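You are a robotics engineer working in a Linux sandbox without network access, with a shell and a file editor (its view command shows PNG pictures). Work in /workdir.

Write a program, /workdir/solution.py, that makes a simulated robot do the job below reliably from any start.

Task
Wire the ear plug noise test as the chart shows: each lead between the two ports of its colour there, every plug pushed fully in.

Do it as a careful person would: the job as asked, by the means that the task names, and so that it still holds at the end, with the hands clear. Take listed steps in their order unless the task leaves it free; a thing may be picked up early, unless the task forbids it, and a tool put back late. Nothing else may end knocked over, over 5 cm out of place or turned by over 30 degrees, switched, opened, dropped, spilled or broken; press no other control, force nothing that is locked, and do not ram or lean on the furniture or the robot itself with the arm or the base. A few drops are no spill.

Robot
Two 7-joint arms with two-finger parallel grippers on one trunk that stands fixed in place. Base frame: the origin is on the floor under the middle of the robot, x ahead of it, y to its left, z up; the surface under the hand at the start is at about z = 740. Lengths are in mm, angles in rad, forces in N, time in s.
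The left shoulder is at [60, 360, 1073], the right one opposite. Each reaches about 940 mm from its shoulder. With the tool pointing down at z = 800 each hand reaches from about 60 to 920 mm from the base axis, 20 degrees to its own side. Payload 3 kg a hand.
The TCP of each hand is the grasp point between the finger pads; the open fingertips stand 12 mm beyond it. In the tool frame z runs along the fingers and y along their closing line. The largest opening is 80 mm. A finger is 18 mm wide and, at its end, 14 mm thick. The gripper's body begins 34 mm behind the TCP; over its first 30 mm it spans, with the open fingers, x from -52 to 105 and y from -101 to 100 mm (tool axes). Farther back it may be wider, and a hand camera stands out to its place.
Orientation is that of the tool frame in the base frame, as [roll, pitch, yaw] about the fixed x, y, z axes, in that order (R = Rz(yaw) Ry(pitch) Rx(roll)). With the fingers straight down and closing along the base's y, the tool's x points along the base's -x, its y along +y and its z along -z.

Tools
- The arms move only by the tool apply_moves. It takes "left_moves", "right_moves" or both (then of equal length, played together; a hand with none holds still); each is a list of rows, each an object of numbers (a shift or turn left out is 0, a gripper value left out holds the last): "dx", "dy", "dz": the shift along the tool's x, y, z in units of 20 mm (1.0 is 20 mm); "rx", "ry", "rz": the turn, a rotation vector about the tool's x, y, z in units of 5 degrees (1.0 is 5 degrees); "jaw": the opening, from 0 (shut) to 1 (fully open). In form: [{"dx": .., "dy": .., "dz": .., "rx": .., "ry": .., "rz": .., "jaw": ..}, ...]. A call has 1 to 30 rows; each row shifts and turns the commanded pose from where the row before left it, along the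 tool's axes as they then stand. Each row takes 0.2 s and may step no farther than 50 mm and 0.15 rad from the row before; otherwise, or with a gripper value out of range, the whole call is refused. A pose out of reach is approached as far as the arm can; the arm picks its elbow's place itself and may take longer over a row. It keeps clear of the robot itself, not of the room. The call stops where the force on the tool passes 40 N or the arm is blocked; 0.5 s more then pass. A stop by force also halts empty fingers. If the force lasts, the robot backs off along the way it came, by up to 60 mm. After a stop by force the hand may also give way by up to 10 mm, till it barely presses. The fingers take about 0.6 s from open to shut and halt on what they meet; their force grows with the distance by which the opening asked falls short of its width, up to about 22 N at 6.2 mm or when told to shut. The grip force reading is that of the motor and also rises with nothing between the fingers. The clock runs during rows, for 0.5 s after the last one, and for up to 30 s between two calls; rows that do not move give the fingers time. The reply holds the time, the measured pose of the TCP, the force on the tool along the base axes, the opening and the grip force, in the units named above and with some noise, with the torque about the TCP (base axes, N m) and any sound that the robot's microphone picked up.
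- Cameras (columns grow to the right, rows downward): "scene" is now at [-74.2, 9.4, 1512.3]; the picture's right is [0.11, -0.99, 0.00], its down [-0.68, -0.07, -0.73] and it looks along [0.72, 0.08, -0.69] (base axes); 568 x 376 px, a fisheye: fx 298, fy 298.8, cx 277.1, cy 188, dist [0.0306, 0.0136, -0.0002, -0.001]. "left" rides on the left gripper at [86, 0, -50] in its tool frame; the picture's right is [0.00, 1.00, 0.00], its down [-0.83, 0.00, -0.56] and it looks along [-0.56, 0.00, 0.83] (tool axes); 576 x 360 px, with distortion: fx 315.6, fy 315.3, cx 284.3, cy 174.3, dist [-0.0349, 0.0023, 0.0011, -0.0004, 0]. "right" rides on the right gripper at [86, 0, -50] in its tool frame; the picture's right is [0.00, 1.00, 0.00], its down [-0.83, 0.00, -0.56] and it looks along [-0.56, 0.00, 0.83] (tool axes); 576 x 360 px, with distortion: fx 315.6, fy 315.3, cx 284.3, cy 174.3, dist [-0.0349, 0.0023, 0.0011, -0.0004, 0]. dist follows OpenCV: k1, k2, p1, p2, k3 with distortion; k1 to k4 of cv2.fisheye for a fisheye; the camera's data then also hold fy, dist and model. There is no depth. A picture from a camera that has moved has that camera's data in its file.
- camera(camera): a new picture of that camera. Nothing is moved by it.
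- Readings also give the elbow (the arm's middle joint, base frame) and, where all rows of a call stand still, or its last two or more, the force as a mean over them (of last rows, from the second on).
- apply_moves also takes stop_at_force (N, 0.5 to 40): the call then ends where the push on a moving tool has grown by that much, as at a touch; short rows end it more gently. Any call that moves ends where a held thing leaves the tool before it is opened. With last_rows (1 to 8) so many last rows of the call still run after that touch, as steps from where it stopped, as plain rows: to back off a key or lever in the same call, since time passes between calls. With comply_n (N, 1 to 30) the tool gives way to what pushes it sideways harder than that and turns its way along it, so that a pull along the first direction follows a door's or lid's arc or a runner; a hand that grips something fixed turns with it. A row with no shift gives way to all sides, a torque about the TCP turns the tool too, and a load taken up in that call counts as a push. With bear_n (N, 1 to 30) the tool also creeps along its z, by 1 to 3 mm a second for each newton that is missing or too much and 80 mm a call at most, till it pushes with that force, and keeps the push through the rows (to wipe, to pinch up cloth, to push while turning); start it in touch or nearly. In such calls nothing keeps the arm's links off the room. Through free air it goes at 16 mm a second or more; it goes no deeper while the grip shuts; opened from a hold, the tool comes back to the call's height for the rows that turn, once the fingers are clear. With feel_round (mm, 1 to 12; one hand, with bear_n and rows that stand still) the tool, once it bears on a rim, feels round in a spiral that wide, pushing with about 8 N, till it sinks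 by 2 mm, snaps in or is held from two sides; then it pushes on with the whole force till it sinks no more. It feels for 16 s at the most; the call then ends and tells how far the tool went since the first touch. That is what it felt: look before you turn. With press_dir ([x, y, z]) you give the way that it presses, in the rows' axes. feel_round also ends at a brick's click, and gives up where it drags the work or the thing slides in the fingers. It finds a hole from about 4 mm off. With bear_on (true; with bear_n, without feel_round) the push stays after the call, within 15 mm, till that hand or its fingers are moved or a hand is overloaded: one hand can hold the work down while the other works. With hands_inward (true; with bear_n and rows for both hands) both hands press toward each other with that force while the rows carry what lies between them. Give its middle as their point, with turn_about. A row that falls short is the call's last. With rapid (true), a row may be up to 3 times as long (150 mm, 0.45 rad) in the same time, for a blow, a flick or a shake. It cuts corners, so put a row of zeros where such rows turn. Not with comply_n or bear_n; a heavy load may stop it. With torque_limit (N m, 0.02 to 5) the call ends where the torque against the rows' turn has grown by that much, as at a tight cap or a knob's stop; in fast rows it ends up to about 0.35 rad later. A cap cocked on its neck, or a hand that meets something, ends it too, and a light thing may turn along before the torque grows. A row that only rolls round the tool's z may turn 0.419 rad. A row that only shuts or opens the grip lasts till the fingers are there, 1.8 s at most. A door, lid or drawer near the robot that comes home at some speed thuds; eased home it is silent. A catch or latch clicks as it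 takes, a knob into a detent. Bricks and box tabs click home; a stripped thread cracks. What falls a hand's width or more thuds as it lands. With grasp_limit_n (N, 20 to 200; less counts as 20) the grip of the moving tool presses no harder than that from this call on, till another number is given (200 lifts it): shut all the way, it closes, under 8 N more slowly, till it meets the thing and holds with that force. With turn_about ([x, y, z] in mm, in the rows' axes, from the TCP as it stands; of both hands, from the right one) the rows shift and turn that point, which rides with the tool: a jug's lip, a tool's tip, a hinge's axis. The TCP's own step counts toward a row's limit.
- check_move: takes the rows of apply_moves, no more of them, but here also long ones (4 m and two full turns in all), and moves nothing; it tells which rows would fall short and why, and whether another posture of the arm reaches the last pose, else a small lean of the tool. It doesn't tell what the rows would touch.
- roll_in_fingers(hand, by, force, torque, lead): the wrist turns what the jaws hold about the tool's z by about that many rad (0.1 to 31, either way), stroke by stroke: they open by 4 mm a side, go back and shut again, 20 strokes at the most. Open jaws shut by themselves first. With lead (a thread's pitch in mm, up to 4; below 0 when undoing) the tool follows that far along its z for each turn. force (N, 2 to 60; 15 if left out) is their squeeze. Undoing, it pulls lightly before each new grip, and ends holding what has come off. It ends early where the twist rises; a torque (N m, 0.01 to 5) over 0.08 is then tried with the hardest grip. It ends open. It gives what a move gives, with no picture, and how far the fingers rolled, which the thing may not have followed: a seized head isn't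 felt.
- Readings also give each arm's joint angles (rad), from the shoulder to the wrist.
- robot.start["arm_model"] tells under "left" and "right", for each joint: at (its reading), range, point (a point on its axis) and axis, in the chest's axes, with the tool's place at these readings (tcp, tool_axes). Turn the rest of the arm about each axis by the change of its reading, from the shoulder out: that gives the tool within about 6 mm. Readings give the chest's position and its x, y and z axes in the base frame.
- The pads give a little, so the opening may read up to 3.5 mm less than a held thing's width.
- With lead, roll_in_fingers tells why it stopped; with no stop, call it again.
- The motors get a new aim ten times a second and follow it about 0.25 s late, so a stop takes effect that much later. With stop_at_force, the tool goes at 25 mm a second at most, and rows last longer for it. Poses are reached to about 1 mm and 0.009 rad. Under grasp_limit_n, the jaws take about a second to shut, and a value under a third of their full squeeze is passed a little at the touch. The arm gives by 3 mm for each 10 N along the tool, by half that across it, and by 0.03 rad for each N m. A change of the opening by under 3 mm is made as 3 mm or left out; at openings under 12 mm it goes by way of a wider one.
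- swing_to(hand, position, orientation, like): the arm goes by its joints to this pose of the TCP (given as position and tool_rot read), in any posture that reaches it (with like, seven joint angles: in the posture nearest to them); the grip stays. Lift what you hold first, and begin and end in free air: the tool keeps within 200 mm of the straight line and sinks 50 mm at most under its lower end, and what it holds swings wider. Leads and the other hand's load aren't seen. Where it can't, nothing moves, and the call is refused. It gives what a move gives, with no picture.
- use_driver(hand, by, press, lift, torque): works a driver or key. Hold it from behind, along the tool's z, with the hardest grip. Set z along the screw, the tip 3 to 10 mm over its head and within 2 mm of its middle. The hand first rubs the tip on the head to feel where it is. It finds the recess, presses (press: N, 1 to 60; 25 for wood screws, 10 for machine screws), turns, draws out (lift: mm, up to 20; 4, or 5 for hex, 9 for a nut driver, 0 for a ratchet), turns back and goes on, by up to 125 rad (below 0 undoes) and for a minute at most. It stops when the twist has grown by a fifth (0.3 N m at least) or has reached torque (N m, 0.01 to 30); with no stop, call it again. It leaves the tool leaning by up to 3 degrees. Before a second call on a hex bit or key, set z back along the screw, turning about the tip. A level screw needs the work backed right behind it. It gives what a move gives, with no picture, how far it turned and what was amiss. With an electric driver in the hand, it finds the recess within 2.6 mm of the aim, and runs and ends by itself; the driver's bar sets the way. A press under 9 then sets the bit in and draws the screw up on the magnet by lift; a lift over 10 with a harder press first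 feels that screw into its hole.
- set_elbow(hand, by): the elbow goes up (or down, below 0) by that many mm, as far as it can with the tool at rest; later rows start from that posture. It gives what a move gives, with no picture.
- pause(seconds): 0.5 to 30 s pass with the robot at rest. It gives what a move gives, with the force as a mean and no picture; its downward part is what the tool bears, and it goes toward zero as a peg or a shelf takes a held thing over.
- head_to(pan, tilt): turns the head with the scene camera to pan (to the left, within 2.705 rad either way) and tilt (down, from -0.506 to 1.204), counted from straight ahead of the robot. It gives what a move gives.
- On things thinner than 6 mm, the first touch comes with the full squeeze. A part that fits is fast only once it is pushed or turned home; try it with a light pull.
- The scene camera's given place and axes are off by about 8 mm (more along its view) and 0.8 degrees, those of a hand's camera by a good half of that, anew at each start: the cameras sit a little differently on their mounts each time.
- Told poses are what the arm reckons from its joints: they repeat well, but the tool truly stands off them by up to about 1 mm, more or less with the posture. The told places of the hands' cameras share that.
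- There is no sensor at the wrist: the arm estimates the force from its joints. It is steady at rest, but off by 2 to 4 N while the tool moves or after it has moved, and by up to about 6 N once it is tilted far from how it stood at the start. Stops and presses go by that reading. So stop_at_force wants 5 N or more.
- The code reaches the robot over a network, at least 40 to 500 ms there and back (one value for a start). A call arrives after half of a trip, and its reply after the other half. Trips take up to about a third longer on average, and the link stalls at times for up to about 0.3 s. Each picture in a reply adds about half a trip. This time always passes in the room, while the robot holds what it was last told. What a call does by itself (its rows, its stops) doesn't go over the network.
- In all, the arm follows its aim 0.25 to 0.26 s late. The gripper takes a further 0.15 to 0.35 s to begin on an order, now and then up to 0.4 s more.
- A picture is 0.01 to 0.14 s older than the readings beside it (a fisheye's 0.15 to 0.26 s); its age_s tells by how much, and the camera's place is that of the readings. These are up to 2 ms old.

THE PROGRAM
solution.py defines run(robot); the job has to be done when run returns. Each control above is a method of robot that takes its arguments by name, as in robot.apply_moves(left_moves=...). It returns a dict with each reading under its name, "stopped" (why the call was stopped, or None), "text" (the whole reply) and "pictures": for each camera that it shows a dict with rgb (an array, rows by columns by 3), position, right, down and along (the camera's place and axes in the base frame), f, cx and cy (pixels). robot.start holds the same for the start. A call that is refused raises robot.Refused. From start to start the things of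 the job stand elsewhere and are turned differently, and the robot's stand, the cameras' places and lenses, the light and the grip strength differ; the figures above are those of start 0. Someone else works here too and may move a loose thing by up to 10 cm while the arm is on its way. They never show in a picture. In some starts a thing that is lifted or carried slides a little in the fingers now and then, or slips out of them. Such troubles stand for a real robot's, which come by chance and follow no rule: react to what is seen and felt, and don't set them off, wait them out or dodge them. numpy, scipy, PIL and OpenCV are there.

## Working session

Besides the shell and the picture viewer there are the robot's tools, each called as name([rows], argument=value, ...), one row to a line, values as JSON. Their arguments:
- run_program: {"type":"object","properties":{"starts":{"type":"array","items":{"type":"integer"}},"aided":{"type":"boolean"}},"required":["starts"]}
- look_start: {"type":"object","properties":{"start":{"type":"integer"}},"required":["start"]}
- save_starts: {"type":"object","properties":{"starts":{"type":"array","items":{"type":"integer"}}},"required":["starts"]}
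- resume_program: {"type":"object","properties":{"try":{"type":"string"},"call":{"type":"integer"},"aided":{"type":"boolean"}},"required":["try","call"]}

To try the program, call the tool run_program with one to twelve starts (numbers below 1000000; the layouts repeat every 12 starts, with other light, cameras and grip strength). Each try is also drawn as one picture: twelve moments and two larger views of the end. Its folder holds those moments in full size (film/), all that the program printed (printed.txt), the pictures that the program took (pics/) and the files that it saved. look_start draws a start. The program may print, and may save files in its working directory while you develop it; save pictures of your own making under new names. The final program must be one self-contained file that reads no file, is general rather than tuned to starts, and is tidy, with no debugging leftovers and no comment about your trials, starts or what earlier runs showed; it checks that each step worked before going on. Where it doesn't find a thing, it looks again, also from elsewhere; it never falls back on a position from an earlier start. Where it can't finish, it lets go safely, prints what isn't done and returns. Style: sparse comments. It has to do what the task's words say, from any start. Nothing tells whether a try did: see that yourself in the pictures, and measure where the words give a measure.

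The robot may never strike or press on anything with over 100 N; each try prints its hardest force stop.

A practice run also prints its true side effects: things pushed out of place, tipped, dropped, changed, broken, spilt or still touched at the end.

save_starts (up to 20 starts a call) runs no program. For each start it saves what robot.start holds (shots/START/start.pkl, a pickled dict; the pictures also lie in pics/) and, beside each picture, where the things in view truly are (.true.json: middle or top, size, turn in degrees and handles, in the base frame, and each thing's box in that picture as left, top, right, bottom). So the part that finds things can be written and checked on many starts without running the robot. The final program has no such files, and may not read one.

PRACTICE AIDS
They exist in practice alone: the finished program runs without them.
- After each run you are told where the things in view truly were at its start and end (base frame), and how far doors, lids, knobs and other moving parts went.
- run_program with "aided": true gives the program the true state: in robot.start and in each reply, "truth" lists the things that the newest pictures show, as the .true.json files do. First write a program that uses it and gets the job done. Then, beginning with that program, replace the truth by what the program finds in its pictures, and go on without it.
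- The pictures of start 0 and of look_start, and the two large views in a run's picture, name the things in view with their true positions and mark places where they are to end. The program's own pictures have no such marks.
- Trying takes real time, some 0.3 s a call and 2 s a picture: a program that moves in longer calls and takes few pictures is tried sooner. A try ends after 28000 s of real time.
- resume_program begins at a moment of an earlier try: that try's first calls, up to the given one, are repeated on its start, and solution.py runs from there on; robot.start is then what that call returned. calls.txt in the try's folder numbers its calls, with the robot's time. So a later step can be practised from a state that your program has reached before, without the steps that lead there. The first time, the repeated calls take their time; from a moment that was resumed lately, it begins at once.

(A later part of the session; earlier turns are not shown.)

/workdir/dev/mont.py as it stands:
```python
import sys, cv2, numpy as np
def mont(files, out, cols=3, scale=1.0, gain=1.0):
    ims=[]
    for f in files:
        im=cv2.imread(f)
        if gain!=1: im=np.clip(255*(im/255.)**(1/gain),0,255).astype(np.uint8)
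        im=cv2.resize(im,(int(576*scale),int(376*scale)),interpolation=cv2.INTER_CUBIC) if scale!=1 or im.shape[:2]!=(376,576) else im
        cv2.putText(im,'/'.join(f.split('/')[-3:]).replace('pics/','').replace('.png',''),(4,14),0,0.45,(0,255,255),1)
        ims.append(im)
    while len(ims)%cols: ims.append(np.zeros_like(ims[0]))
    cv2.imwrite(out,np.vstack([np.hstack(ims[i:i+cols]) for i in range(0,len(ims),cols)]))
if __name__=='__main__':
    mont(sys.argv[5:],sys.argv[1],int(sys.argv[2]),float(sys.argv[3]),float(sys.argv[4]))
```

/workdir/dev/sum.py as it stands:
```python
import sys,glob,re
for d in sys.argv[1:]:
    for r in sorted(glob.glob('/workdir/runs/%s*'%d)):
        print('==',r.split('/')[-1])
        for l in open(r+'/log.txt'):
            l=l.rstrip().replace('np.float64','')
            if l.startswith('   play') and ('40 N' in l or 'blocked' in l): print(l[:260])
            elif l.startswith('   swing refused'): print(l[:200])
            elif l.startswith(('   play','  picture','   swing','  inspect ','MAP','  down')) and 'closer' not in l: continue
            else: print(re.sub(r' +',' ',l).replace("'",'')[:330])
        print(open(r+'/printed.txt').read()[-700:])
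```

```bash
cd /workdir; sed -n 24,70p runs/044_start139/log.txt | cut -c1-250; for r in runs/04[14]_start1* runs/037_start1*; do echo $r $(grep -h "^  speaker \[" $r/log.txt | tr -s ' ' | tr '\n' ';'); done
```

```text
  picture 11 left
sockets [2, 3, 3, 4, 3, 4, 3, 2] mount [-3.4671, 1.00413, -7.57697, -0.0046, -0.00678, 0.00691]
  level meter [670.9 -29.  780.3] -44.7
  battery pack [ 526.3 -149.1  780.2] -53.9
  test ears [801.1 117.3 780.9] -37.9
  speaker [901.4 231.7 781. ] -40.4
   play 9 {} [ 613.8  108.9 1010.2] F [0.7 1.2 2.3] op 79.9 q [-0.6  0.3  1.1  2.1  2.   0.  -2.4]  
  picture 12 left
   swing [ 0.7 -0.9 -0.1] [0.  0.  0.1] q [-0.3  0.6  0.4  1.7  0.9  0.4 -1.6] 
   play 3 {} [857.8 273.7 858.8] F [-0.5  0.3  1.5] op 22.3 q [-0.2  0.9  0.4  1.4  0.8  0.3 -1.6]  
   play 4 {} [882.3 250.1 789.1] F [-0.4  0.   1.3] op 22.3 q [-0.1  1.2  0.4  1.2  0.8  0.3 -1.5]  
   play 29 {'stop_at_force': 21} [905.7 229.3 789. ] F [-4.6  5.5  1.7] op 22.3 q [-0.   1.3  0.3  1.   0.7  0.4 -1.4]  
  push back speaker INPUT by 19.8 False
   play 2 {} [884.3 248.  801.2] F [0.7 0.8 1.7] op 22.3 q [-0.1  1.1  0.4  1.2  0.8  0.3 -1.5]  
   play 1 {} [882.3 250.2 800.6] F [1.1 0.1 1.1] op 22.3 q [-0.1  1.1  0.3  1.2  0.8  0.3 -1.5]  
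   play 2 {} [896.6 236.3 788.8] F [0.3 0.6 1.1] op 22.3 q [-0.1  1.2  0.3  1.1  0.7  0.4 -1.4]  
   play 29 {'stop_at_force': np.int64(21)} [916.1 223.2 788.3] F [-1.1  2.4  0.7] op 22.3 q [ 0.   1.3  0.3  0.9  0.7  0.4 -1.3]  stopped in row 29 (left hand): TOUCH; the commanded pose now lies on the row's line, as far along as the tool got
  push back speaker INPUT by 31.5 True
   play 2 {} [899.3 238.5 799.3] F [-0.5  0.4  0. ] op 22.3 q [-0.1  1.2  0.3  1.1  0.7  0.4 -1.4]  
   play 1 {} [897.2 236.1 801.4] F [1.5 1.2 0.6] op 22.3 q [-0.1  1.2  0.3  1.1  0.7  0.4 -1.4]  
   play 2 {} [905.7 227.4 789.8] F [ 0.7 -0.2  1.4] op 22.3 q [-0.   1.3  0.3  1.   0.7  0.4 -1.4]  
   play 20 {'stop_at_force': np.int64(21)} [916.8 223.8 787.2] F [-3.8  3.7  0.3] op 22.3 q [ 0.   1.3  0.3  0.9  0.7  0.4 -1.3]  stopped in row 18 (left hand): TOUCH; the commanded pose now lies on the row's line, as far along as the tool got
  push back speaker INPUT by 31.6 True
   play 1 {} [907.8 230.2 798.9] F [0.6 0.5 1. ] op 22.3 q [-0.   1.2  0.3  1.   0.7  0.4 -1.4]  
   play 1 {} [906.4 228.7 801.1] F [-0.9  0.7  1.1] op 22.3 q [-0.   1.2  0.3  1.   0.7  0.4 -1.4]  
   play 2 {} [906.7 228.5 789. ] F [ 0.5 -0.9  0.5] op 22.3 q [-0.   1.3  0.3  1.   0.7  0.4 -1.4]  
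   play 20 {'stop_at_force': np.int64(26)} [918.1 224.9 788. ] F [-2.6  3.8  2.2] op 22.3 q [-0.   1.3  0.3  0.9  0.6  0.5 -1.3]  stopped in row 19 (left hand): TOUCH; the commanded pose now lies on the row's line, as far along as the tool got
  push back speaker INPUT by 31.8 True
   play 1 {} [909.3 231.9 799.5] F [ 1.7  0.4 -0.1] op 22.3 q [-0.   1.2  0.3  1.   0.7  0.4 -1.3]  
   play 1 {} [905.4 228.2 801.1] F [-0.2  1.8  0.8] op 22.3 q [-0.   1.2  0.3  1.   0.7  0.4 -1.4]  
   play 2 {} [874.  258.1 871.2] F [-0.5 -0.1  0.6] op 22.3 q [-0.2  1.   0.4  1.4  0.7  0.4 -1.4]  
   play 5 {} [788.9 340.  969.8] F [ 1.5 -0.7 -0.6] op 22.3 q [-0.   0.5 -0.   1.6  0.4  0.7 -1. ]  
   swing [ 0.2 -0.8 -0.1] [-0.1 -0.  -0.3] q [-0.8  1.   1.4  2.3 -2.   0.5  1.2] 
   play 3 {} [572.6 -42.8 859.4] F [1.  0.8 0.1] op 22.3 q [-0.5  1.2  1.2  2.  -2.3  0.6  1.2]  
   play 4 {} [597.8 -65.8 789.7] F [-1.6 -0.6  1.1] op 22.3 q [-0.4  1.4  1.1  1.8 -2.4  0.5  1.2]  
   play 29 {'stop_at_force': 21} [605. -74. 789.] F [-3.2  1.7  1.7] op 22.3 q [-0.4  1.4  1.1  1.8 -2.3  0.5  1.2]  stopped in row 17 (left hand): TOUCH; the commanded pose now lies on the row's line, as far along as the tool got
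  push back level meter POWER by -0.2 True
   play 1 {} [597.9 -66.5 801. ] F [ 0.6  0.3 -0.7] op 22.3 q [-0.4  1.3  1.1  1.8 -2.3  0.5  1.2]  
   play 7 {} [707.7  44.3 788.2] F [-0.6  1.   2.5] op 22.3 q [-0.5  1.3  1.   1.6 -2.   0.2  0.9]  
   play 29 {'stop_at_force': np.int64(26)} [716.2  37.3 787.8] F [-2.1  4.2  1.4] op 22.3 q [-0.5  1.3  0.9  1.6 -2.   0.2  0.8]  stopped in row 19 (left hand): TOUCH; the commanded pose now lies on the row's line, as far along as the tool got
  push back level meter TONE by 0.6 True
   play 1 {} [706.9  43.8 801. ] F [0.4 0.6 2. ] op 22.3 q [-0.5  1.3  1.   1.6 -2.   0.2  0.9]  
   play 2 {} [674.3  75.3 870.4] F [1.6 1.4 0.2] op 22.3 q [-0.6  1.1  1.   1.9 -2.   0.2  0.9]  
   play 5 {} [600.9 145.4 970. ] F [ 0.7 -1.   1.7] op 22.3 q [-1.   0.8  1.4  2.2 -1.   0.7  0.3]  
   swing [ 0.6 -0.5  0. ] [ 0.  -0.1 -0.1] q [-0.4  0.5  0.6  2.   1.1  0.2 -1.6] 
   play 3 {} [776.5 182.8 859.2] F [-0.4  1.3  1.6] op 22.3 q [-0.2  0.8  0.6  1.7  1.   0.1 -1.7]  
   play 4 {} [801.  159.1 788.7] F [0.7 0.5 1.2] op 22.3 q [-0.1  1.   0.6  1.5  0.9  0.  -1.7]  
runs/041_start120 speaker [851.2 280.3 779.8] -58.4; speaker [850.5 279.8 781.1] -44.6;
runs/041_start121 speaker [879.5 315.4 780.2] -49.0; speaker [880.1 309.4 780.7] -44.8; speaker [881.2 308.8 780.2] -44.9;
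runs/041_start122 speaker [908.6 291.4 780.6] -49.1; speaker [916.9 275.6 780.3] -45.4;
runs/041_start123 speaker [874.3 245.2 780.3] -50.6; speaker [877. 233.1 780.7] -45.3;
runs/041_start124 speaker [894.5 294.9 780.7] -46.0; speaker [913.8 273.7 781.1] -45.0;
runs/041_start125 speaker [850.6 283.5 780.6] -45.8; speaker [853.2 279.4 780.5] -45.5;
runs/041_start126 speaker [903.6 305.4 780.7] -47.5; speaker [924.5 283.8 780.6] -45.2;
runs/041_start127 speaker [900.6 232.9 780.5] -40.9; speaker [928.2 215.3 780.6] -44.9;
runs/041_start128 speaker [911. 203.5 780.4] -48.0; speaker [910.6 200. 781. ] -45.1;
runs/041_start129 speaker [836.2 291.7 780.6] -40.1; speaker [853. 278.5 780.5] -45.9;
runs/041_start130 speaker [876.7 257.7 780.5] -31.2; speaker [900.2 258. 780.8] -45.3;
runs/041_start131 speaker [924.8 208.4 780.2] -45.5; speaker [923.2 207.7 780.7] -46.0;
runs/044_start132 speaker [850.4 283.9 780.6] -45.5; speaker [851.5 280.5 780.3] -45.7;
runs/044_start133 speaker [880.8 317.2 780.9] -48.8; speaker [882.1 311.5 780.6] -45.1;
runs/044_start134 speaker [910. 289.3 780.7] -49.0; speaker [918.5 273.3 780.4] -45.5;
runs/044_start135 speaker [869.7 242.8 780.8] -49.1; speaker [874.6 231. 780.8] -45.4;
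runs/044_start136 speaker [891.8 292. 780.5] -46.2; speaker [912.5 269.2 780.2] -46.1;
runs/044_start137 speaker [850. 283. 780.5] -46.4; speaker [852.2 277.9 780.5] -46.1;
runs/044_start138 speaker [900.4 303. 780.3] -47.5; speaker [921.2 280.1 779.9] -45.4;
runs/044_start139 speaker [901.4 231.7 781. ] -40.4; speaker [930.5 212.5 780.3] -61.2;
runs/044_start140 speaker [910.8 203.7 780.3] -48.0; speaker [912.2 197.6 780.4] -45.5;
runs/044_start141 speaker [836.5 293.4 780.5] -40.0; speaker [853.6 281.6 780.7] -45.4;
runs/044_start142 speaker [874.4 257.3 780.8] -42.9; speaker [900.3 256.9 780.3] -45.8;
runs/044_start143 speaker [921.5 210.7 780.3] -45.4; speaker [922.3 210.5 780.5] -45.2;
runs/037_start108 speaker [851.5 282.8 780.6] -45.6; speaker [852.8 280.4 780.6] -45.2;
runs/037_start109 speaker [882.8 317. 780.9] -49.4; speaker [882.6 310.3 780.8] -45.2;
runs/037_start110 speaker [909.4 291.1 780.5] -48.9; speaker [917.8 275. 780.4] -45.9;
runs/037_start111 speaker [873.4 244.5 780.9] -50.8; speaker [873.9 232.5 780.7] -45.5;
runs/037_start112 speaker [893.2 292.5 780.6] -45.6; speaker [912.6 270.9 780.7] -45.1;
runs/037_start113 speaker [848.6 281.1 780. ] -46.6; speaker [850.4 277.7 780.3] -53.0;
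runs/037_start114 speaker [902.2 302.9 780.6] -46.8; speaker [923.4 280. 780.4] -45.7;
runs/037_start115 speaker [902.1 233.7 780.7] -40.8; speaker [929.5 215.5 780.6] -45.9;
runs/037_start116 speaker [911.8 205.8 780.4] -48.2; speaker [912.5 199.8 780.6] -44.7;
runs/037_start117 speaker [836.1 291. 780.3] -40.5; speaker [854.1 278.8 780.5] -45.1;
runs/037_start118 speaker [879. 256.2 780.6] -31.2; speaker [902.1 257.2 780.8] -44.9;
runs/037_start119
```

```bash
cd /workdir; cat src/d_bench.py; ls runs/044_start139 | head -20
```

```text
class Socket:
    def __init__(self, device, name, offset, kind):
        self.device, self.offset, self.kind = device, offset, kind
        self.name = f"{device.name} {name}"
        self.colour, self.filled, self.home = None, False, False
        self.plug_off, self.snapped = np.zeros(3), False

    @property
    def place(self):
        return self.device.face + self.offset * heading(self.device.deg + 90)

    def out(self, mm):
        return self.place - mm * heading(self.device.deg)


class Device:
    def __init__(self, name, width, depth, height, sockets):
        self.name, self.width, self.depth, self.height = name, width, depth, height
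        self.sockets = [Socket(self, *s) for s in sockets]
        self.face, self.deg = None, None

    @property
    def block(self):
        return Block(self.face, self.deg, self.width, self.depth, TABLE, TABLE + self.height)


class Block(namedtuple("Block", "front deg width depth low high")):
    """An upright box, given by the middle of its front and the bearing into it."""

    def distance(self, points):
        """How far points are from the box, or from the column beneath it; negative inside."""
        q = points - self.front
        side = np.abs(q @ heading(self.deg + 90)) - self.width / 2
        deep = np.abs(q @ heading(self.deg) - self.depth / 2) - self.depth / 2
        return np.maximum(np.maximum(side, deep), points[..., 2] - self.high)

    def corners(self):
        return np.array([at_height(self.front + s * self.width / 2 * heading(self.deg + 90) + d * heading(self.deg), z)
                         for s in (-1, 1) for d in (0, self.depth) for z in (self.low, self.high)])


class Bench:
    """The row of devices; `middle` lies on the line of their faces and `deg` is the bearing into them."""

    def __init__(self, middle, deg):
        self.middle, self.deg, self.limits = middle, deg, None
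        self.devices = [Device(*d) for d in DEVICES]
        self.sockets = [s for d in self.devices for s in d.sockets]

    def point(self, left, out, z):
        return at_height(self.middle + left * heading(self.deg + 90) - out * heading(self.deg), z)

    def left(self, points):
        return (points - self.middle) @ heading(self.deg + 90)

    def out(self, points):
        return (self.middle - points) @ heading(self.deg)

    def margin(self, points):
        """How far points are inside the limits toward the table's near end and its front edge."""
        low, high = self.limits or ((-np.inf, 0), (0, np.inf))
        return np.minimum(self.left(points) - low[0], high[1] - self.out(points))

    def align(self):
        """Lays the row's line through the sockets."""
        places = np.array([s.place for s in self.sockets])
        self.deg -= np.degrees(np.arctan(np.polyfit(self.left(places), -self.out(places), 1)[0]))
        along = self.left(places)
        self.middle = self.point((along.min() + along.max()) / 2, self.out(places).mean(), TABLE)

    def blocks(self):
        found = [d.block for d in self.devices if d.face is not None]
        chart, reach = Block(self.point(0, -95, TABLE), self.deg, 700, 100, TABLE, TABLE + 400), BODY + RELIEF
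        return found + [chart] + [Block(s.out(reach), s.device.deg, 17, reach, s.place[2] - 8.5, s.place[2] + 8.5)
                                  for s in self.sockets if s.filled]

    def distance(self, points):
        return np.min([block.distance(points) for block in self.blocks()], 0)

    def pair(self, colour):
        return [s for s in self.sockets if s.colour == colour]

    def span(self, colour, other):
        """The least distance between the sockets of two leads."""
        return min(np.linalg.norm(s.place - t.place) for s, t in product(self.pair(colour), self.pair(other)))

    def arch(self, colour):
        """Points of the half ellipse that a lead makes between its sockets."""
        a, b = (s.out(BODY + RELIEF) for s in self.pair(colour))
        angles, depth = np.linspace(0, np.pi, 30)[:, None], 2 * CABLE_LENGTH / np.pi - np.linalg.norm(a - b) / 2
        return (a + b) / 2 + np.cos(angles) * (a - b) / 2 - np.sin(angles) * depth * heading(self.deg)
calls.txt
film
film.png
log.txt
map01_survey.jpg
map01_survey.pkl
map02_close.jpg
map02_close.pkl
map03_survey.jpg
map03_survey.pkl
map04_close.jpg
map04_close.pkl
map05_survey.jpg
map05_survey.pkl
map06_close.jpg
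map06_close.pkl
map07_survey.jpg
map07_survey.pkl
map08_survey.jpg
map08_survey.pkl
```

```bash
cd /workdir; cat src/c_row.py | sed -n 55,100p; for r in runs/04[14]_start1* runs/037_start1*; do echo $r $(grep -h "^  battery pack \[" $r/log.txt | tr -s ' ' | tr '\n' ';') $(grep -h "^  test ears \[\|^  level meter \[" $r/log.txt | awk '{print $NF}' | tr '\n' ' '); done; ls runs/044_start139 | grep -v "^map"; grep -i "speaker" runs/044_start139/printed.txt | head
```

```text
        if not gaps or min(gaps) > 25:
            groups.append(([], []))
            gaps.append(0)
        seen, places = groups[int(np.argmin(gaps))]
        seen.append((view, pixel))
        places.append(place)
    return [(seen, np.mean(places, 0)) for seen, places in groups if len(seen) > 1]


def adjust(groups, mount=None):
    """Places of the sockets that best explain the sightings; refines the camera's `mount` too, if given."""
    free = 0 if mount is None else 6

    def errors(x):
        if free:
            mount[:] = x[:6]
        places = x[free:].reshape(-1, 3)
        pixels = [view.project(place) - pixel for (seen, _), place in zip(groups, places) for view, pixel in seen]
        priors = [(places[:, 2] - TABLE - SOCKET_HEIGHT) / 1.5, x[:free] / np.repeat([12, 0.02], 3)[:free]]
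        return np.concatenate(pixels + priors)

    start = np.concatenate(([mount] if free else []) + [place for _, place in groups])
    best = least_squares(errors, start, loss="soft_l1", f_scale=0.6, x_scale="jac").x
    errors(best)
    return best[free:].reshape(-1, 3)


def face_bearing(views, middle, width, guess):
    """The bearing into a device's face at which its print agrees best between the views."""
    views = [v for v in views if v.shows(middle, 20)]
    xs, zs = np.arange(4 - width / 2, width / 2 - 4, 0.6), np.arange(-35, 30, 0.6)

    def agreement(deg):
        points = lattice(middle, heading(deg + 90), xs, UP, zs)
        prints = []
        for view in views:
            patch = view.sample(view.log, points)
            patch = cv2.GaussianBlur(patch, (0, 0), 1.0) - cv2.GaussianBlur(patch, (0, 0), 3.5)
            patch = np.tanh(patch / 0.06) * view.shows(points)
            prints.append(patch.ravel() / (np.linalg.norm(patch) + 1e-9))
        return np.sum(np.sum(prints, 0) ** 2)

    for step in (3.0, 0.5):
        tries = guess + step * np.arange(-7, 8)
        guess = tries[np.argmax([agreement(deg) for deg in tries])]
    return guess
runs/041_start120 battery pack [473.8 -72.4 780.7] -46.9; battery pack [476.2 -83.2 780. ] -43.6; -45.1 -45.4 -45.0 -44.9
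runs/041_start121 battery pack [488.8 -40.5 780.5] -48.5; battery pack [498.7 -58.6 780.4] -44.8; -45.1 -44.3 -45.1 -44.8
runs/041_start122 battery pack [514.9 -84.6 780.6] -33.6; battery pack [535.8 -91.1 780.6] -44.4; -44.0 -40.1 -45.1 -41.2 -45.0
runs/041_start123 battery pack [ 506.4 -121.9 780.6] -45.1; battery pack [ 506.8 -123.5 780.4] -40.8; -50.7 -48.9 -50.0 -45.0 -45.1
runs/041_start124 battery pack [541.9 -86.2 780.4] -43.5; battery pack [542.4 -87.8 780.2] -43.0; -43.5 -50.6 -44.2 -44.7
runs/041_start125 battery pack [455.8 -85.1 780.8] -40.3; battery pack [467.4 -92.8 780.4] -44.5; -45.0 -48.8 -45.0 -47.4
runs/041_start126 battery pack [541.3 -86. 780.4] -44.0; battery pack [542.4 -86.3 780.4] -44.2; -44.8 -44.9 -44.9 -44.7
runs/041_start127 battery pack [ 525.3 -146.9 780.5] -53.9; battery pack [ 533.3 -166.1 780.5] -44.9; -45.1 -37.7 -44.9 -45.0
runs/041_start128 battery pack [ 533.8 -156.3 780.5] -53.5; battery pack [ 530.9 -167.4 780.2] -45.1; -45.0 -46.4 -44.9 -44.1
runs/041_start129 battery pack [451. -68.7 780.3] -44.6; battery pack [467.1 -91.5 780.5] -44.9; -47.6 -45.0 -45.2 -45.0
runs/041_start130 battery pack [ 508.9 -113.3 780.2] -44.2; battery pack [ 514.4 -116.9 780.3] -43.8; -39.5 -46.6 -44.8 -44.7
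runs/041_start131 battery pack [ 519.3 -144. 780.3] -37.0; battery pack [ 535.4 -164.2 780.3] -44.5; -39.5 -49.2 -45.2 -45.0
runs/044_start132 battery pack [474.8 -72.6 780.3] -47.5; battery pack [474.8 -79.8 780.6] -42.2; -44.9 -45.1 -45.0 -45.2 -45.2
runs/044_start133 battery pack [490.2 -41.7 780.7] -47.8; battery pack [500.5 -58.1 780.7] -44.1; -45.2 -44.2 -45.0 -44.8
runs/044_start134 battery pack [515.4 -85.2 780.7] -26.0; battery pack [536. -92.6 780.7] -44.5; -44.0 -40.1 -45.2 -45.1
runs/044_start135 battery pack [ 501.9 -123.3 780.9] -44.6; battery pack [ 503.3 -124.5 780.3] -44.9; -50.9 -49.1 -45.4 -44.9
runs/044_start136 battery pack [538.1 -87.9 780.6] -41.2; battery pack [537.1 -88.2 780.8] -40.1; -50.7 -43.8 -45.2 -45.4
runs/044_start137 battery pack [455.3 -85.6 780.6] -40.4; battery pack [467. -92.5 780.5] -44.6; -45.1 -49.0 -44.9 -45.6
runs/044_start138 battery pack [537.3 -86.2 780.6] -44.0; battery pack [538. -87.1 780.8] -44.4; -45.0 -45.4 -45.1 -45.1
runs/044_start139 battery pack [ 526.3 -149.1 780.2] -53.9; battery pack [ 534.3 -168.1 779.9] -43.7; -44.7 -37.9 -45.1 -38.7 -45.0
runs/044_start140 battery pack [ 533.4 -156.6 780.4] -52.5; battery pack [ 530.8 -168.3 780.5] -45.0; -45.2 -46.0 -45.1 -45.4
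runs/044_start141 battery pack [450.7 -67.1 780.5] -45.0; battery pack [468.1 -89.8 780.6] -42.4; -47.8 -45.2 -45.0 -44.8
runs/044_start142 battery pack [ 508.2 -112.6 780.4] -44.4; battery pack [ 511.6 -116.1 780.7] -43.8; -39.5 -46.8 -45.2 -45.0
runs/044_start143 battery pack [ 517.7 -143.5 780.5] -42.9; battery pack [ 535.7 -162.5 780.4] -45.2; -39.4 -49.1 -45.0 -44.9
runs/037_start108 battery pack [476.1 -73.3 780.4] -47.1; battery pack [477.7 -81.7 780.4] -44.2; -44.9 -44.9 -45.0 -44.9 -45.9 -44.9
runs/037_start109 battery pack [492.5 -40.4 780.2] -48.4; battery pack [500.9 -57.8 780.5] -44.2; -44.3 -44.9 -44.9 -44.9 -45.0
runs/037_start110 battery pack [516.2 -85.2 780.4] -33.4; battery pack [536.1 -92.1 780.6] -44.4; -39.8 -44.0 -45.0 -45.1
runs/037_start111 battery pack [ 507.9 -124.4 780. ] -44.8; battery pack [ 504.3 -124.8 780.2] -44.0; -48.7 -50.1 -45.0 -48.9 -44.8
runs/037_start112 battery pack [539.7 -87.4 780.5] -45.1; battery pack [539.7 -87.7 780.4] -44.1; -43.8 -50.8 -45.0 -45.0
runs/037_start113 battery pack [454. -87.9 780.8] -40.1; battery pack [464.1 -92.2 781.4] -45.5; -48.6 -44.7 -49.9 -45.4
runs/037_start114 battery pack [539.7 -87.8 780.5] -44.8; battery pack [539.7 -88.5 780.5] -44.2; -44.9 -44.9 -45.0 -45.1
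runs/037_start115 battery pack [ 526.6 -145.7 780.4] -54.3; battery pack [ 534.1 -166.3 780.3] -44.9; -37.8 -45.1 -45.3 -44.9
runs/037_start116 battery pack [ 535.7 -156.5 780.6] -52.7; battery pack [ 532.5 -167.8 780.5] -45.2; -46.1 -44.9 -44.8 -44.8
runs/037_start117 battery pack [449.6 -68.4 780.7] -45.0; battery pack [468.1 -92.7 780.5] -44.6; -45.0 -48.0 -45.7 -45.1
runs/037_start118 battery pack [ 510.2 -113.7 780.4] -44.7; battery pack [ 515.2 -117.5 780.5] -44.4; -46.7 -39.5 -44.5 -44.9
runs/037_start119
calls.txt
film
film.png
log.txt
pics
printed.txt
solution.py
Not done: no plug is seated in speaker INPUT
```

```bash
cd /workdir; sed -n 112,135p runs/044_start139/log.txt | cut -c1-160; cat dev/pics.py; python3 dev/pics.py 044_start139 3 1 1.0 13 14 15 147 16 17
```

```text
  picture 14 left
   swing [-0.6 -0.2 -0.6] [0.  0.  0.1] q [ 0.3  0.6 -0.2  1.3  0.   1.4 -0.7] 
  picture 15 left
   play 6 {} [804.8 289.9 865.3] F [0.4 0.8 1.5] op 79.9 q [ 0.1  0.7 -0.   1.7  0.4  0.3 -0.7]  
  picture 16 left
   play 5 {} [784.7 269.4 865.4] F [ 1.7  0.6 -0.4] op 79.9 q [-0.1  0.7  0.3  1.6  0.4  0.6 -1.4]  
  picture 17 left
   play 5 {} [646.7 123.9 865.9] F [0.2 1.8 0.8] op 79.9 q [ 0.5  0.5 -0.1  2.2  0.4  0.1 -0.4]  
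  picture 18 left
   play 5 {} [627.3 104.7 865.2] F [1.7 1.5 0.9] op 79.9 q [ 0.   0.5  0.4  2.2  0.5  0.2 -1.2]  
  picture 19 left
   play 5 {} [489.9 -40.1 864.7] F [0.4 1.3 1.7] op 79.9 q [ 1.3  0.4 -0.5  2.3  0.3  0.   0.2]  
  picture 20 left
   play 5 {} [469.9 -60.8 865.2] F [0.8 0.5 1.6] op 79.9 q [ 0.4  0.4  0.4  2.3  0.2  0.  -0.5]  
  picture 21 left
sockets [2, 4, 4, 3, 4, 4, 3, 3] mount [-3.77219, 2.11037, -7.92558, -0.00018, -0.00562, 0.00717]
  level meter [671.6 -29.7 780.4] -45.1
  battery pack [ 534.3 -168.1  779.9] -43.7
  test ears [815.9 110.  781. ] -38.7
  speaker [930.5 212.5 780.3] -61.2
   play 2 {} [462.4 -53.2 860.4] F [0.8 0.6 0.1] op 79.9 q [ 0.6  0.4  0.1  2.2  0.   0.4 -0.3]  
  picture 22 left
   play 4 {} [436.8 -27.5 969.6] F [ 0.7 -0.5  0.4] op 79.9 q [ 0.6  0.1  0.2  2.3  0.1  0.6 -0.4]  
   swing [-0.1  0.1 -0.2] [ 0.2  0.1 -0. ] q [ 0.7  0.1  0.   2.  -0.   1.2 -0. ] 
import sys,glob,subprocess
# pics.py run cols scale gain n...
r=glob.glob('/workdir/runs/%s*'%sys.argv[1])[0]
fs=[f for f in sorted(glob.glob(r+'/pics/*.png'),key=lambda f:int(f.split('/')[-1].split('_')[0])) if not f.split('/')[-1].startswith('000')]
sel=[fs[int(a)-1] if a.isdigit() else glob.glob(r+'/map%02d*.jpg'%int(a[1:]))[0] for a in sys.argv[5:]]
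subprocess.run(['python3','/workdir/dev/mont.py','/tmp/m.png']+sys.argv[2:5]+sel)
```

View /tmp/m.png

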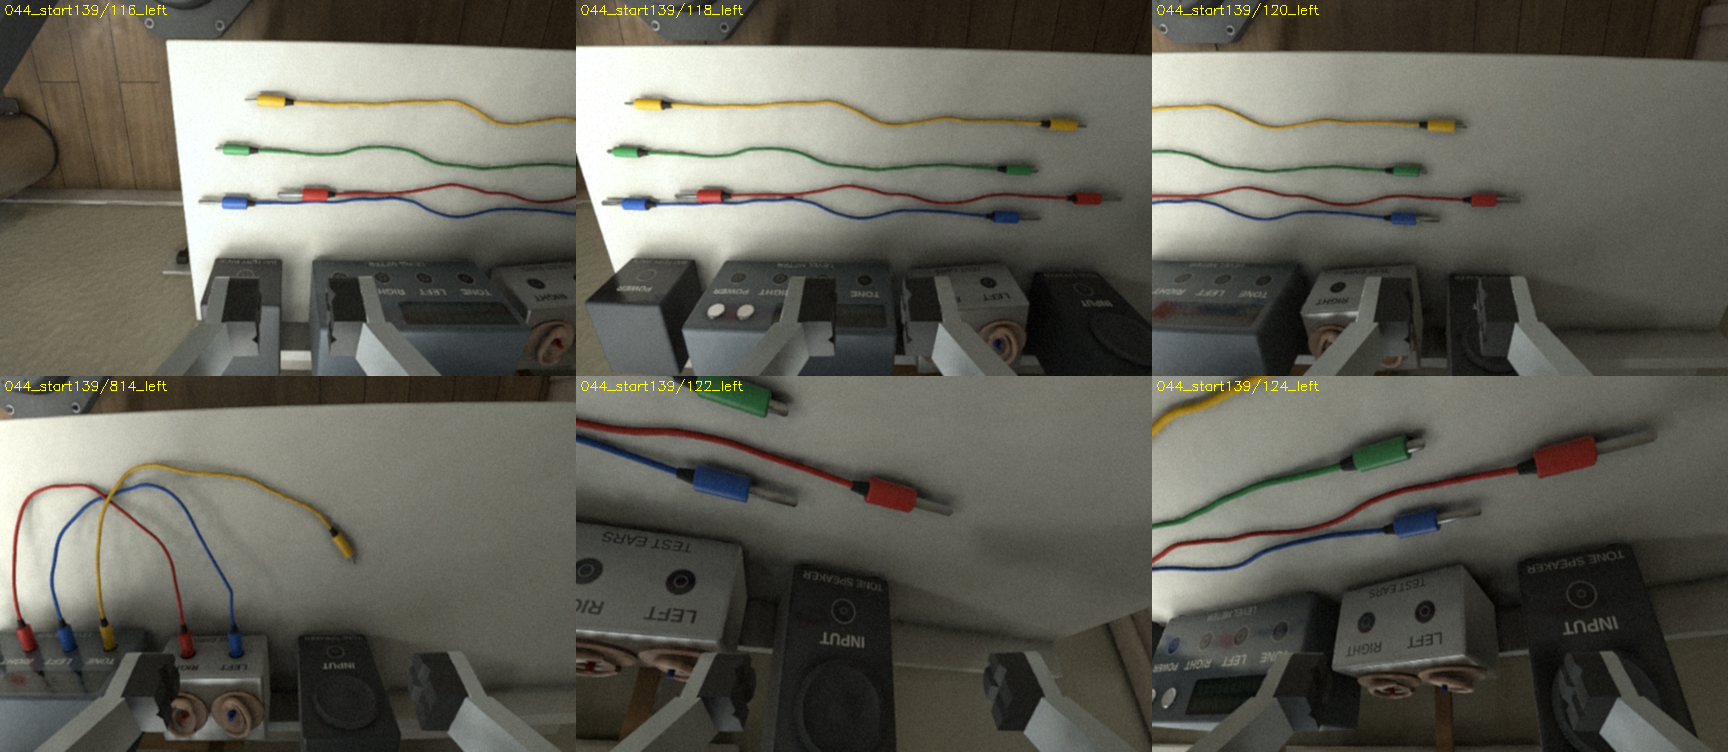

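```bash
cd /workdir; python3 dev/sum.py 044_start138 | grep -v "ring off\|push back\|shut in\|inspect\|^ push \[" | cut -c1-220 | tail -60; grep -n "pushed level meter POWER" runs/044_start138/log.txt
```

```text
options [(r, 221, 126, 57, 1, 0), (r, -235, 104, -136, 1, 0), (y, 310, 183, 46, 1, 0), (y, -144, 132, -134, 1, 0), (g, -235, 137, -129, 0, 0), (g, -63, 35, -132, 0, 0)]
 lay red at (-214, 184, -138)
 pinch -192.0 103.0 deg 18 tilt 24 open 25 over 16 fwd False cost 2.3
options [(r, -225, 209, -153, 1, 0), (r, 215, 119, 53, 1, 0), (y, 310, 182, 46, 1, 0), (y, -144, 132, -133, 1, 0), (g, -231, 179, -124, 1, 0), (g, -62, 22, -113, 1, 0)]
 grip red 205.0 118.0 52 skew 0 tilt 31 behind 27 -> test ears RIGHT back 0
 held [-1.6 -0.9 1.1] 0.76
 poke 0 0 depth 2.6 side 0.3 up -0.6
 again depth 3.4 True F [-3.1 -0.7 -0.7]
 poke 0 -2.5 depth 2.9 side 0.3 up 0.1
 again depth 9.4 False F [-1.7 -0.3 2. ]
 pushed test ears RIGHT snap slid -0.1 short 0.0 F [-2.1 1.7 -0.8]
options [(r, -225, 213, -168, 0, 0), (y, 310, 182, 45, 2, 0), (y, -144, 132, -131, 2, 0), (g, -232, 179, -122, 1, 0), (g, -58, 24, -93, 1, 0)]
 lay red at (-237, 130, -108) regrip
 pinch -228.0 217.0 deg -168 tilt 0 open 22 over -29 fwd True cost -0.5
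 regrip: off [-0.9 -1.7 -0.2]
 grip red -226.0 136.0 -108 skew 60 tilt 31 behind 27 -> level meter RIGHT back 0
 held [-6.4 -0.4 0.9] 0.71
 poke 0 0 depth 3.6 side 0.4 up -0.3
 again depth 10.5 False F [-2. 3.7 0.2]
 pushed level meter RIGHT snap slid 1.7 short 0.0 F [-3.3 1.2 -0.1]
options [(y, 310, 182, 46, 1, 0), (y, -144, 133, -124, 1, 0), (g, -235, 185, -114, 0, 0), (g, -54, 19, -86, 0, 0)]
 lay green at (20, 60, -47)
 pinch -20.0 54.0 deg -65 tilt 24 open 25 over 24 fwd True cost 2.9
options [(y, 310, 182, 46, 0, 0), (y, -145, 133, -124, 0, 0), (g, -243, 189, -102, 0, 0), (g, 28, 47, -88, 0, 0)]
 lay yellow at (-117, 184, -119)
 pinch -144.0 135.0 deg -140 tilt 0 open 24 over -23 fwd True cost 3.2
options [(y, 312, 182, 65, 1, 0), (y, -122, 188, -125, 1, 0), (g, -243, 189, -103, 0, 0), (g, 31, 48, -87, 0, 0)]
 lay green at (52, 84, -35) regrip
 pinch 34.0 52.0 deg -55 tilt 24 open 32 over -20 fwd True cost 1.1
 regrip: off [ 0.6 -1.1 -0.6]
 grip green 50.0 96.0 -35 skew 50 tilt 31 behind 27 -> level meter POWER back 0
 held [ 3.4 -0.5 3.5] 0.43
 poke 0 0 depth 7.5 side 0.6 up 0.8
 pushed level meter POWER slid 3.5 short 0.0 F [-3.6 -1.6 5.4]
options [(y, -123, 188, -127, 1, 0), (y, 312, 182, 66, 1, 0), (g, -251, 185, -121, 0, 0), (g, -131, 43, -41, 0, 0)]
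 grip green -241.0 189.0 -121 skew 0 tilt 31 behind 27 -> battery pack POWER back 0
 held [-0.2 -0.4 1. ] 0.64
 poke 0 0 depth 5.4 side 0.2 up -0.7
 pushed battery pack POWER snap slid 2.1 short 0.0 F [-1.9 1.4 -1.8]
options [(y, 313, 182, 66, 0, 0), (y, -122, 188, -127, 0, 0), (g, -114, 4, -51, 0, 0)]
 grip yellow -112.0 191.0 -126 skew 0 tilt 31 behind 27 -> level meter TONE back 0
 held [-2.8 -1. 1.1] 0.63
 held [-3.4 -0.6 1.3] 0.63
 poke 0 0 depth 2.8 side -0.1 up -0.5
 again depth 3.4 True F [-2. -0.9 -1. ]
 poke 0 -2.5 depth 6.1 side -0.0 up 1.2
 pushed level meter TONE snap slid 2.1 short 0.0 F [-0.6 0.1 -1.4]
options [(y, 319, 178, 24, 0, 0), (g, -112, 4, -43, 0, 0)]
 grip yellow 310.0 181.0 24 skew 0 tilt 31 behind 27 -> speaker INPUT back 0
 held [-6.7 -0.9 1.7] 0.69
 held [-5.2 -0.9 1.8] 0.71
 held [-7.4 -0.6 2.3] 0.68
 poke 0 0 depth 1.2 side -0.3 up -1.0
 again depth 6.5 False F [-4.7 0.5 -2.7]
 pushed speaker INPUT snap slid -2.0 short 0.0 F [-3. 0.4 -0.5]
options [(g, -113, 4, -44, 0, 0)]
options [(g, -116, 29, 149, 0, 0)]
options [(g, -111, 21, -36, 0, 0)]
Not done: no plug is seated in level meter POWER

700:  pushed level meter POWER  slid 3.5 short 0.0 F [-3.6 -1.6  5.4]
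```

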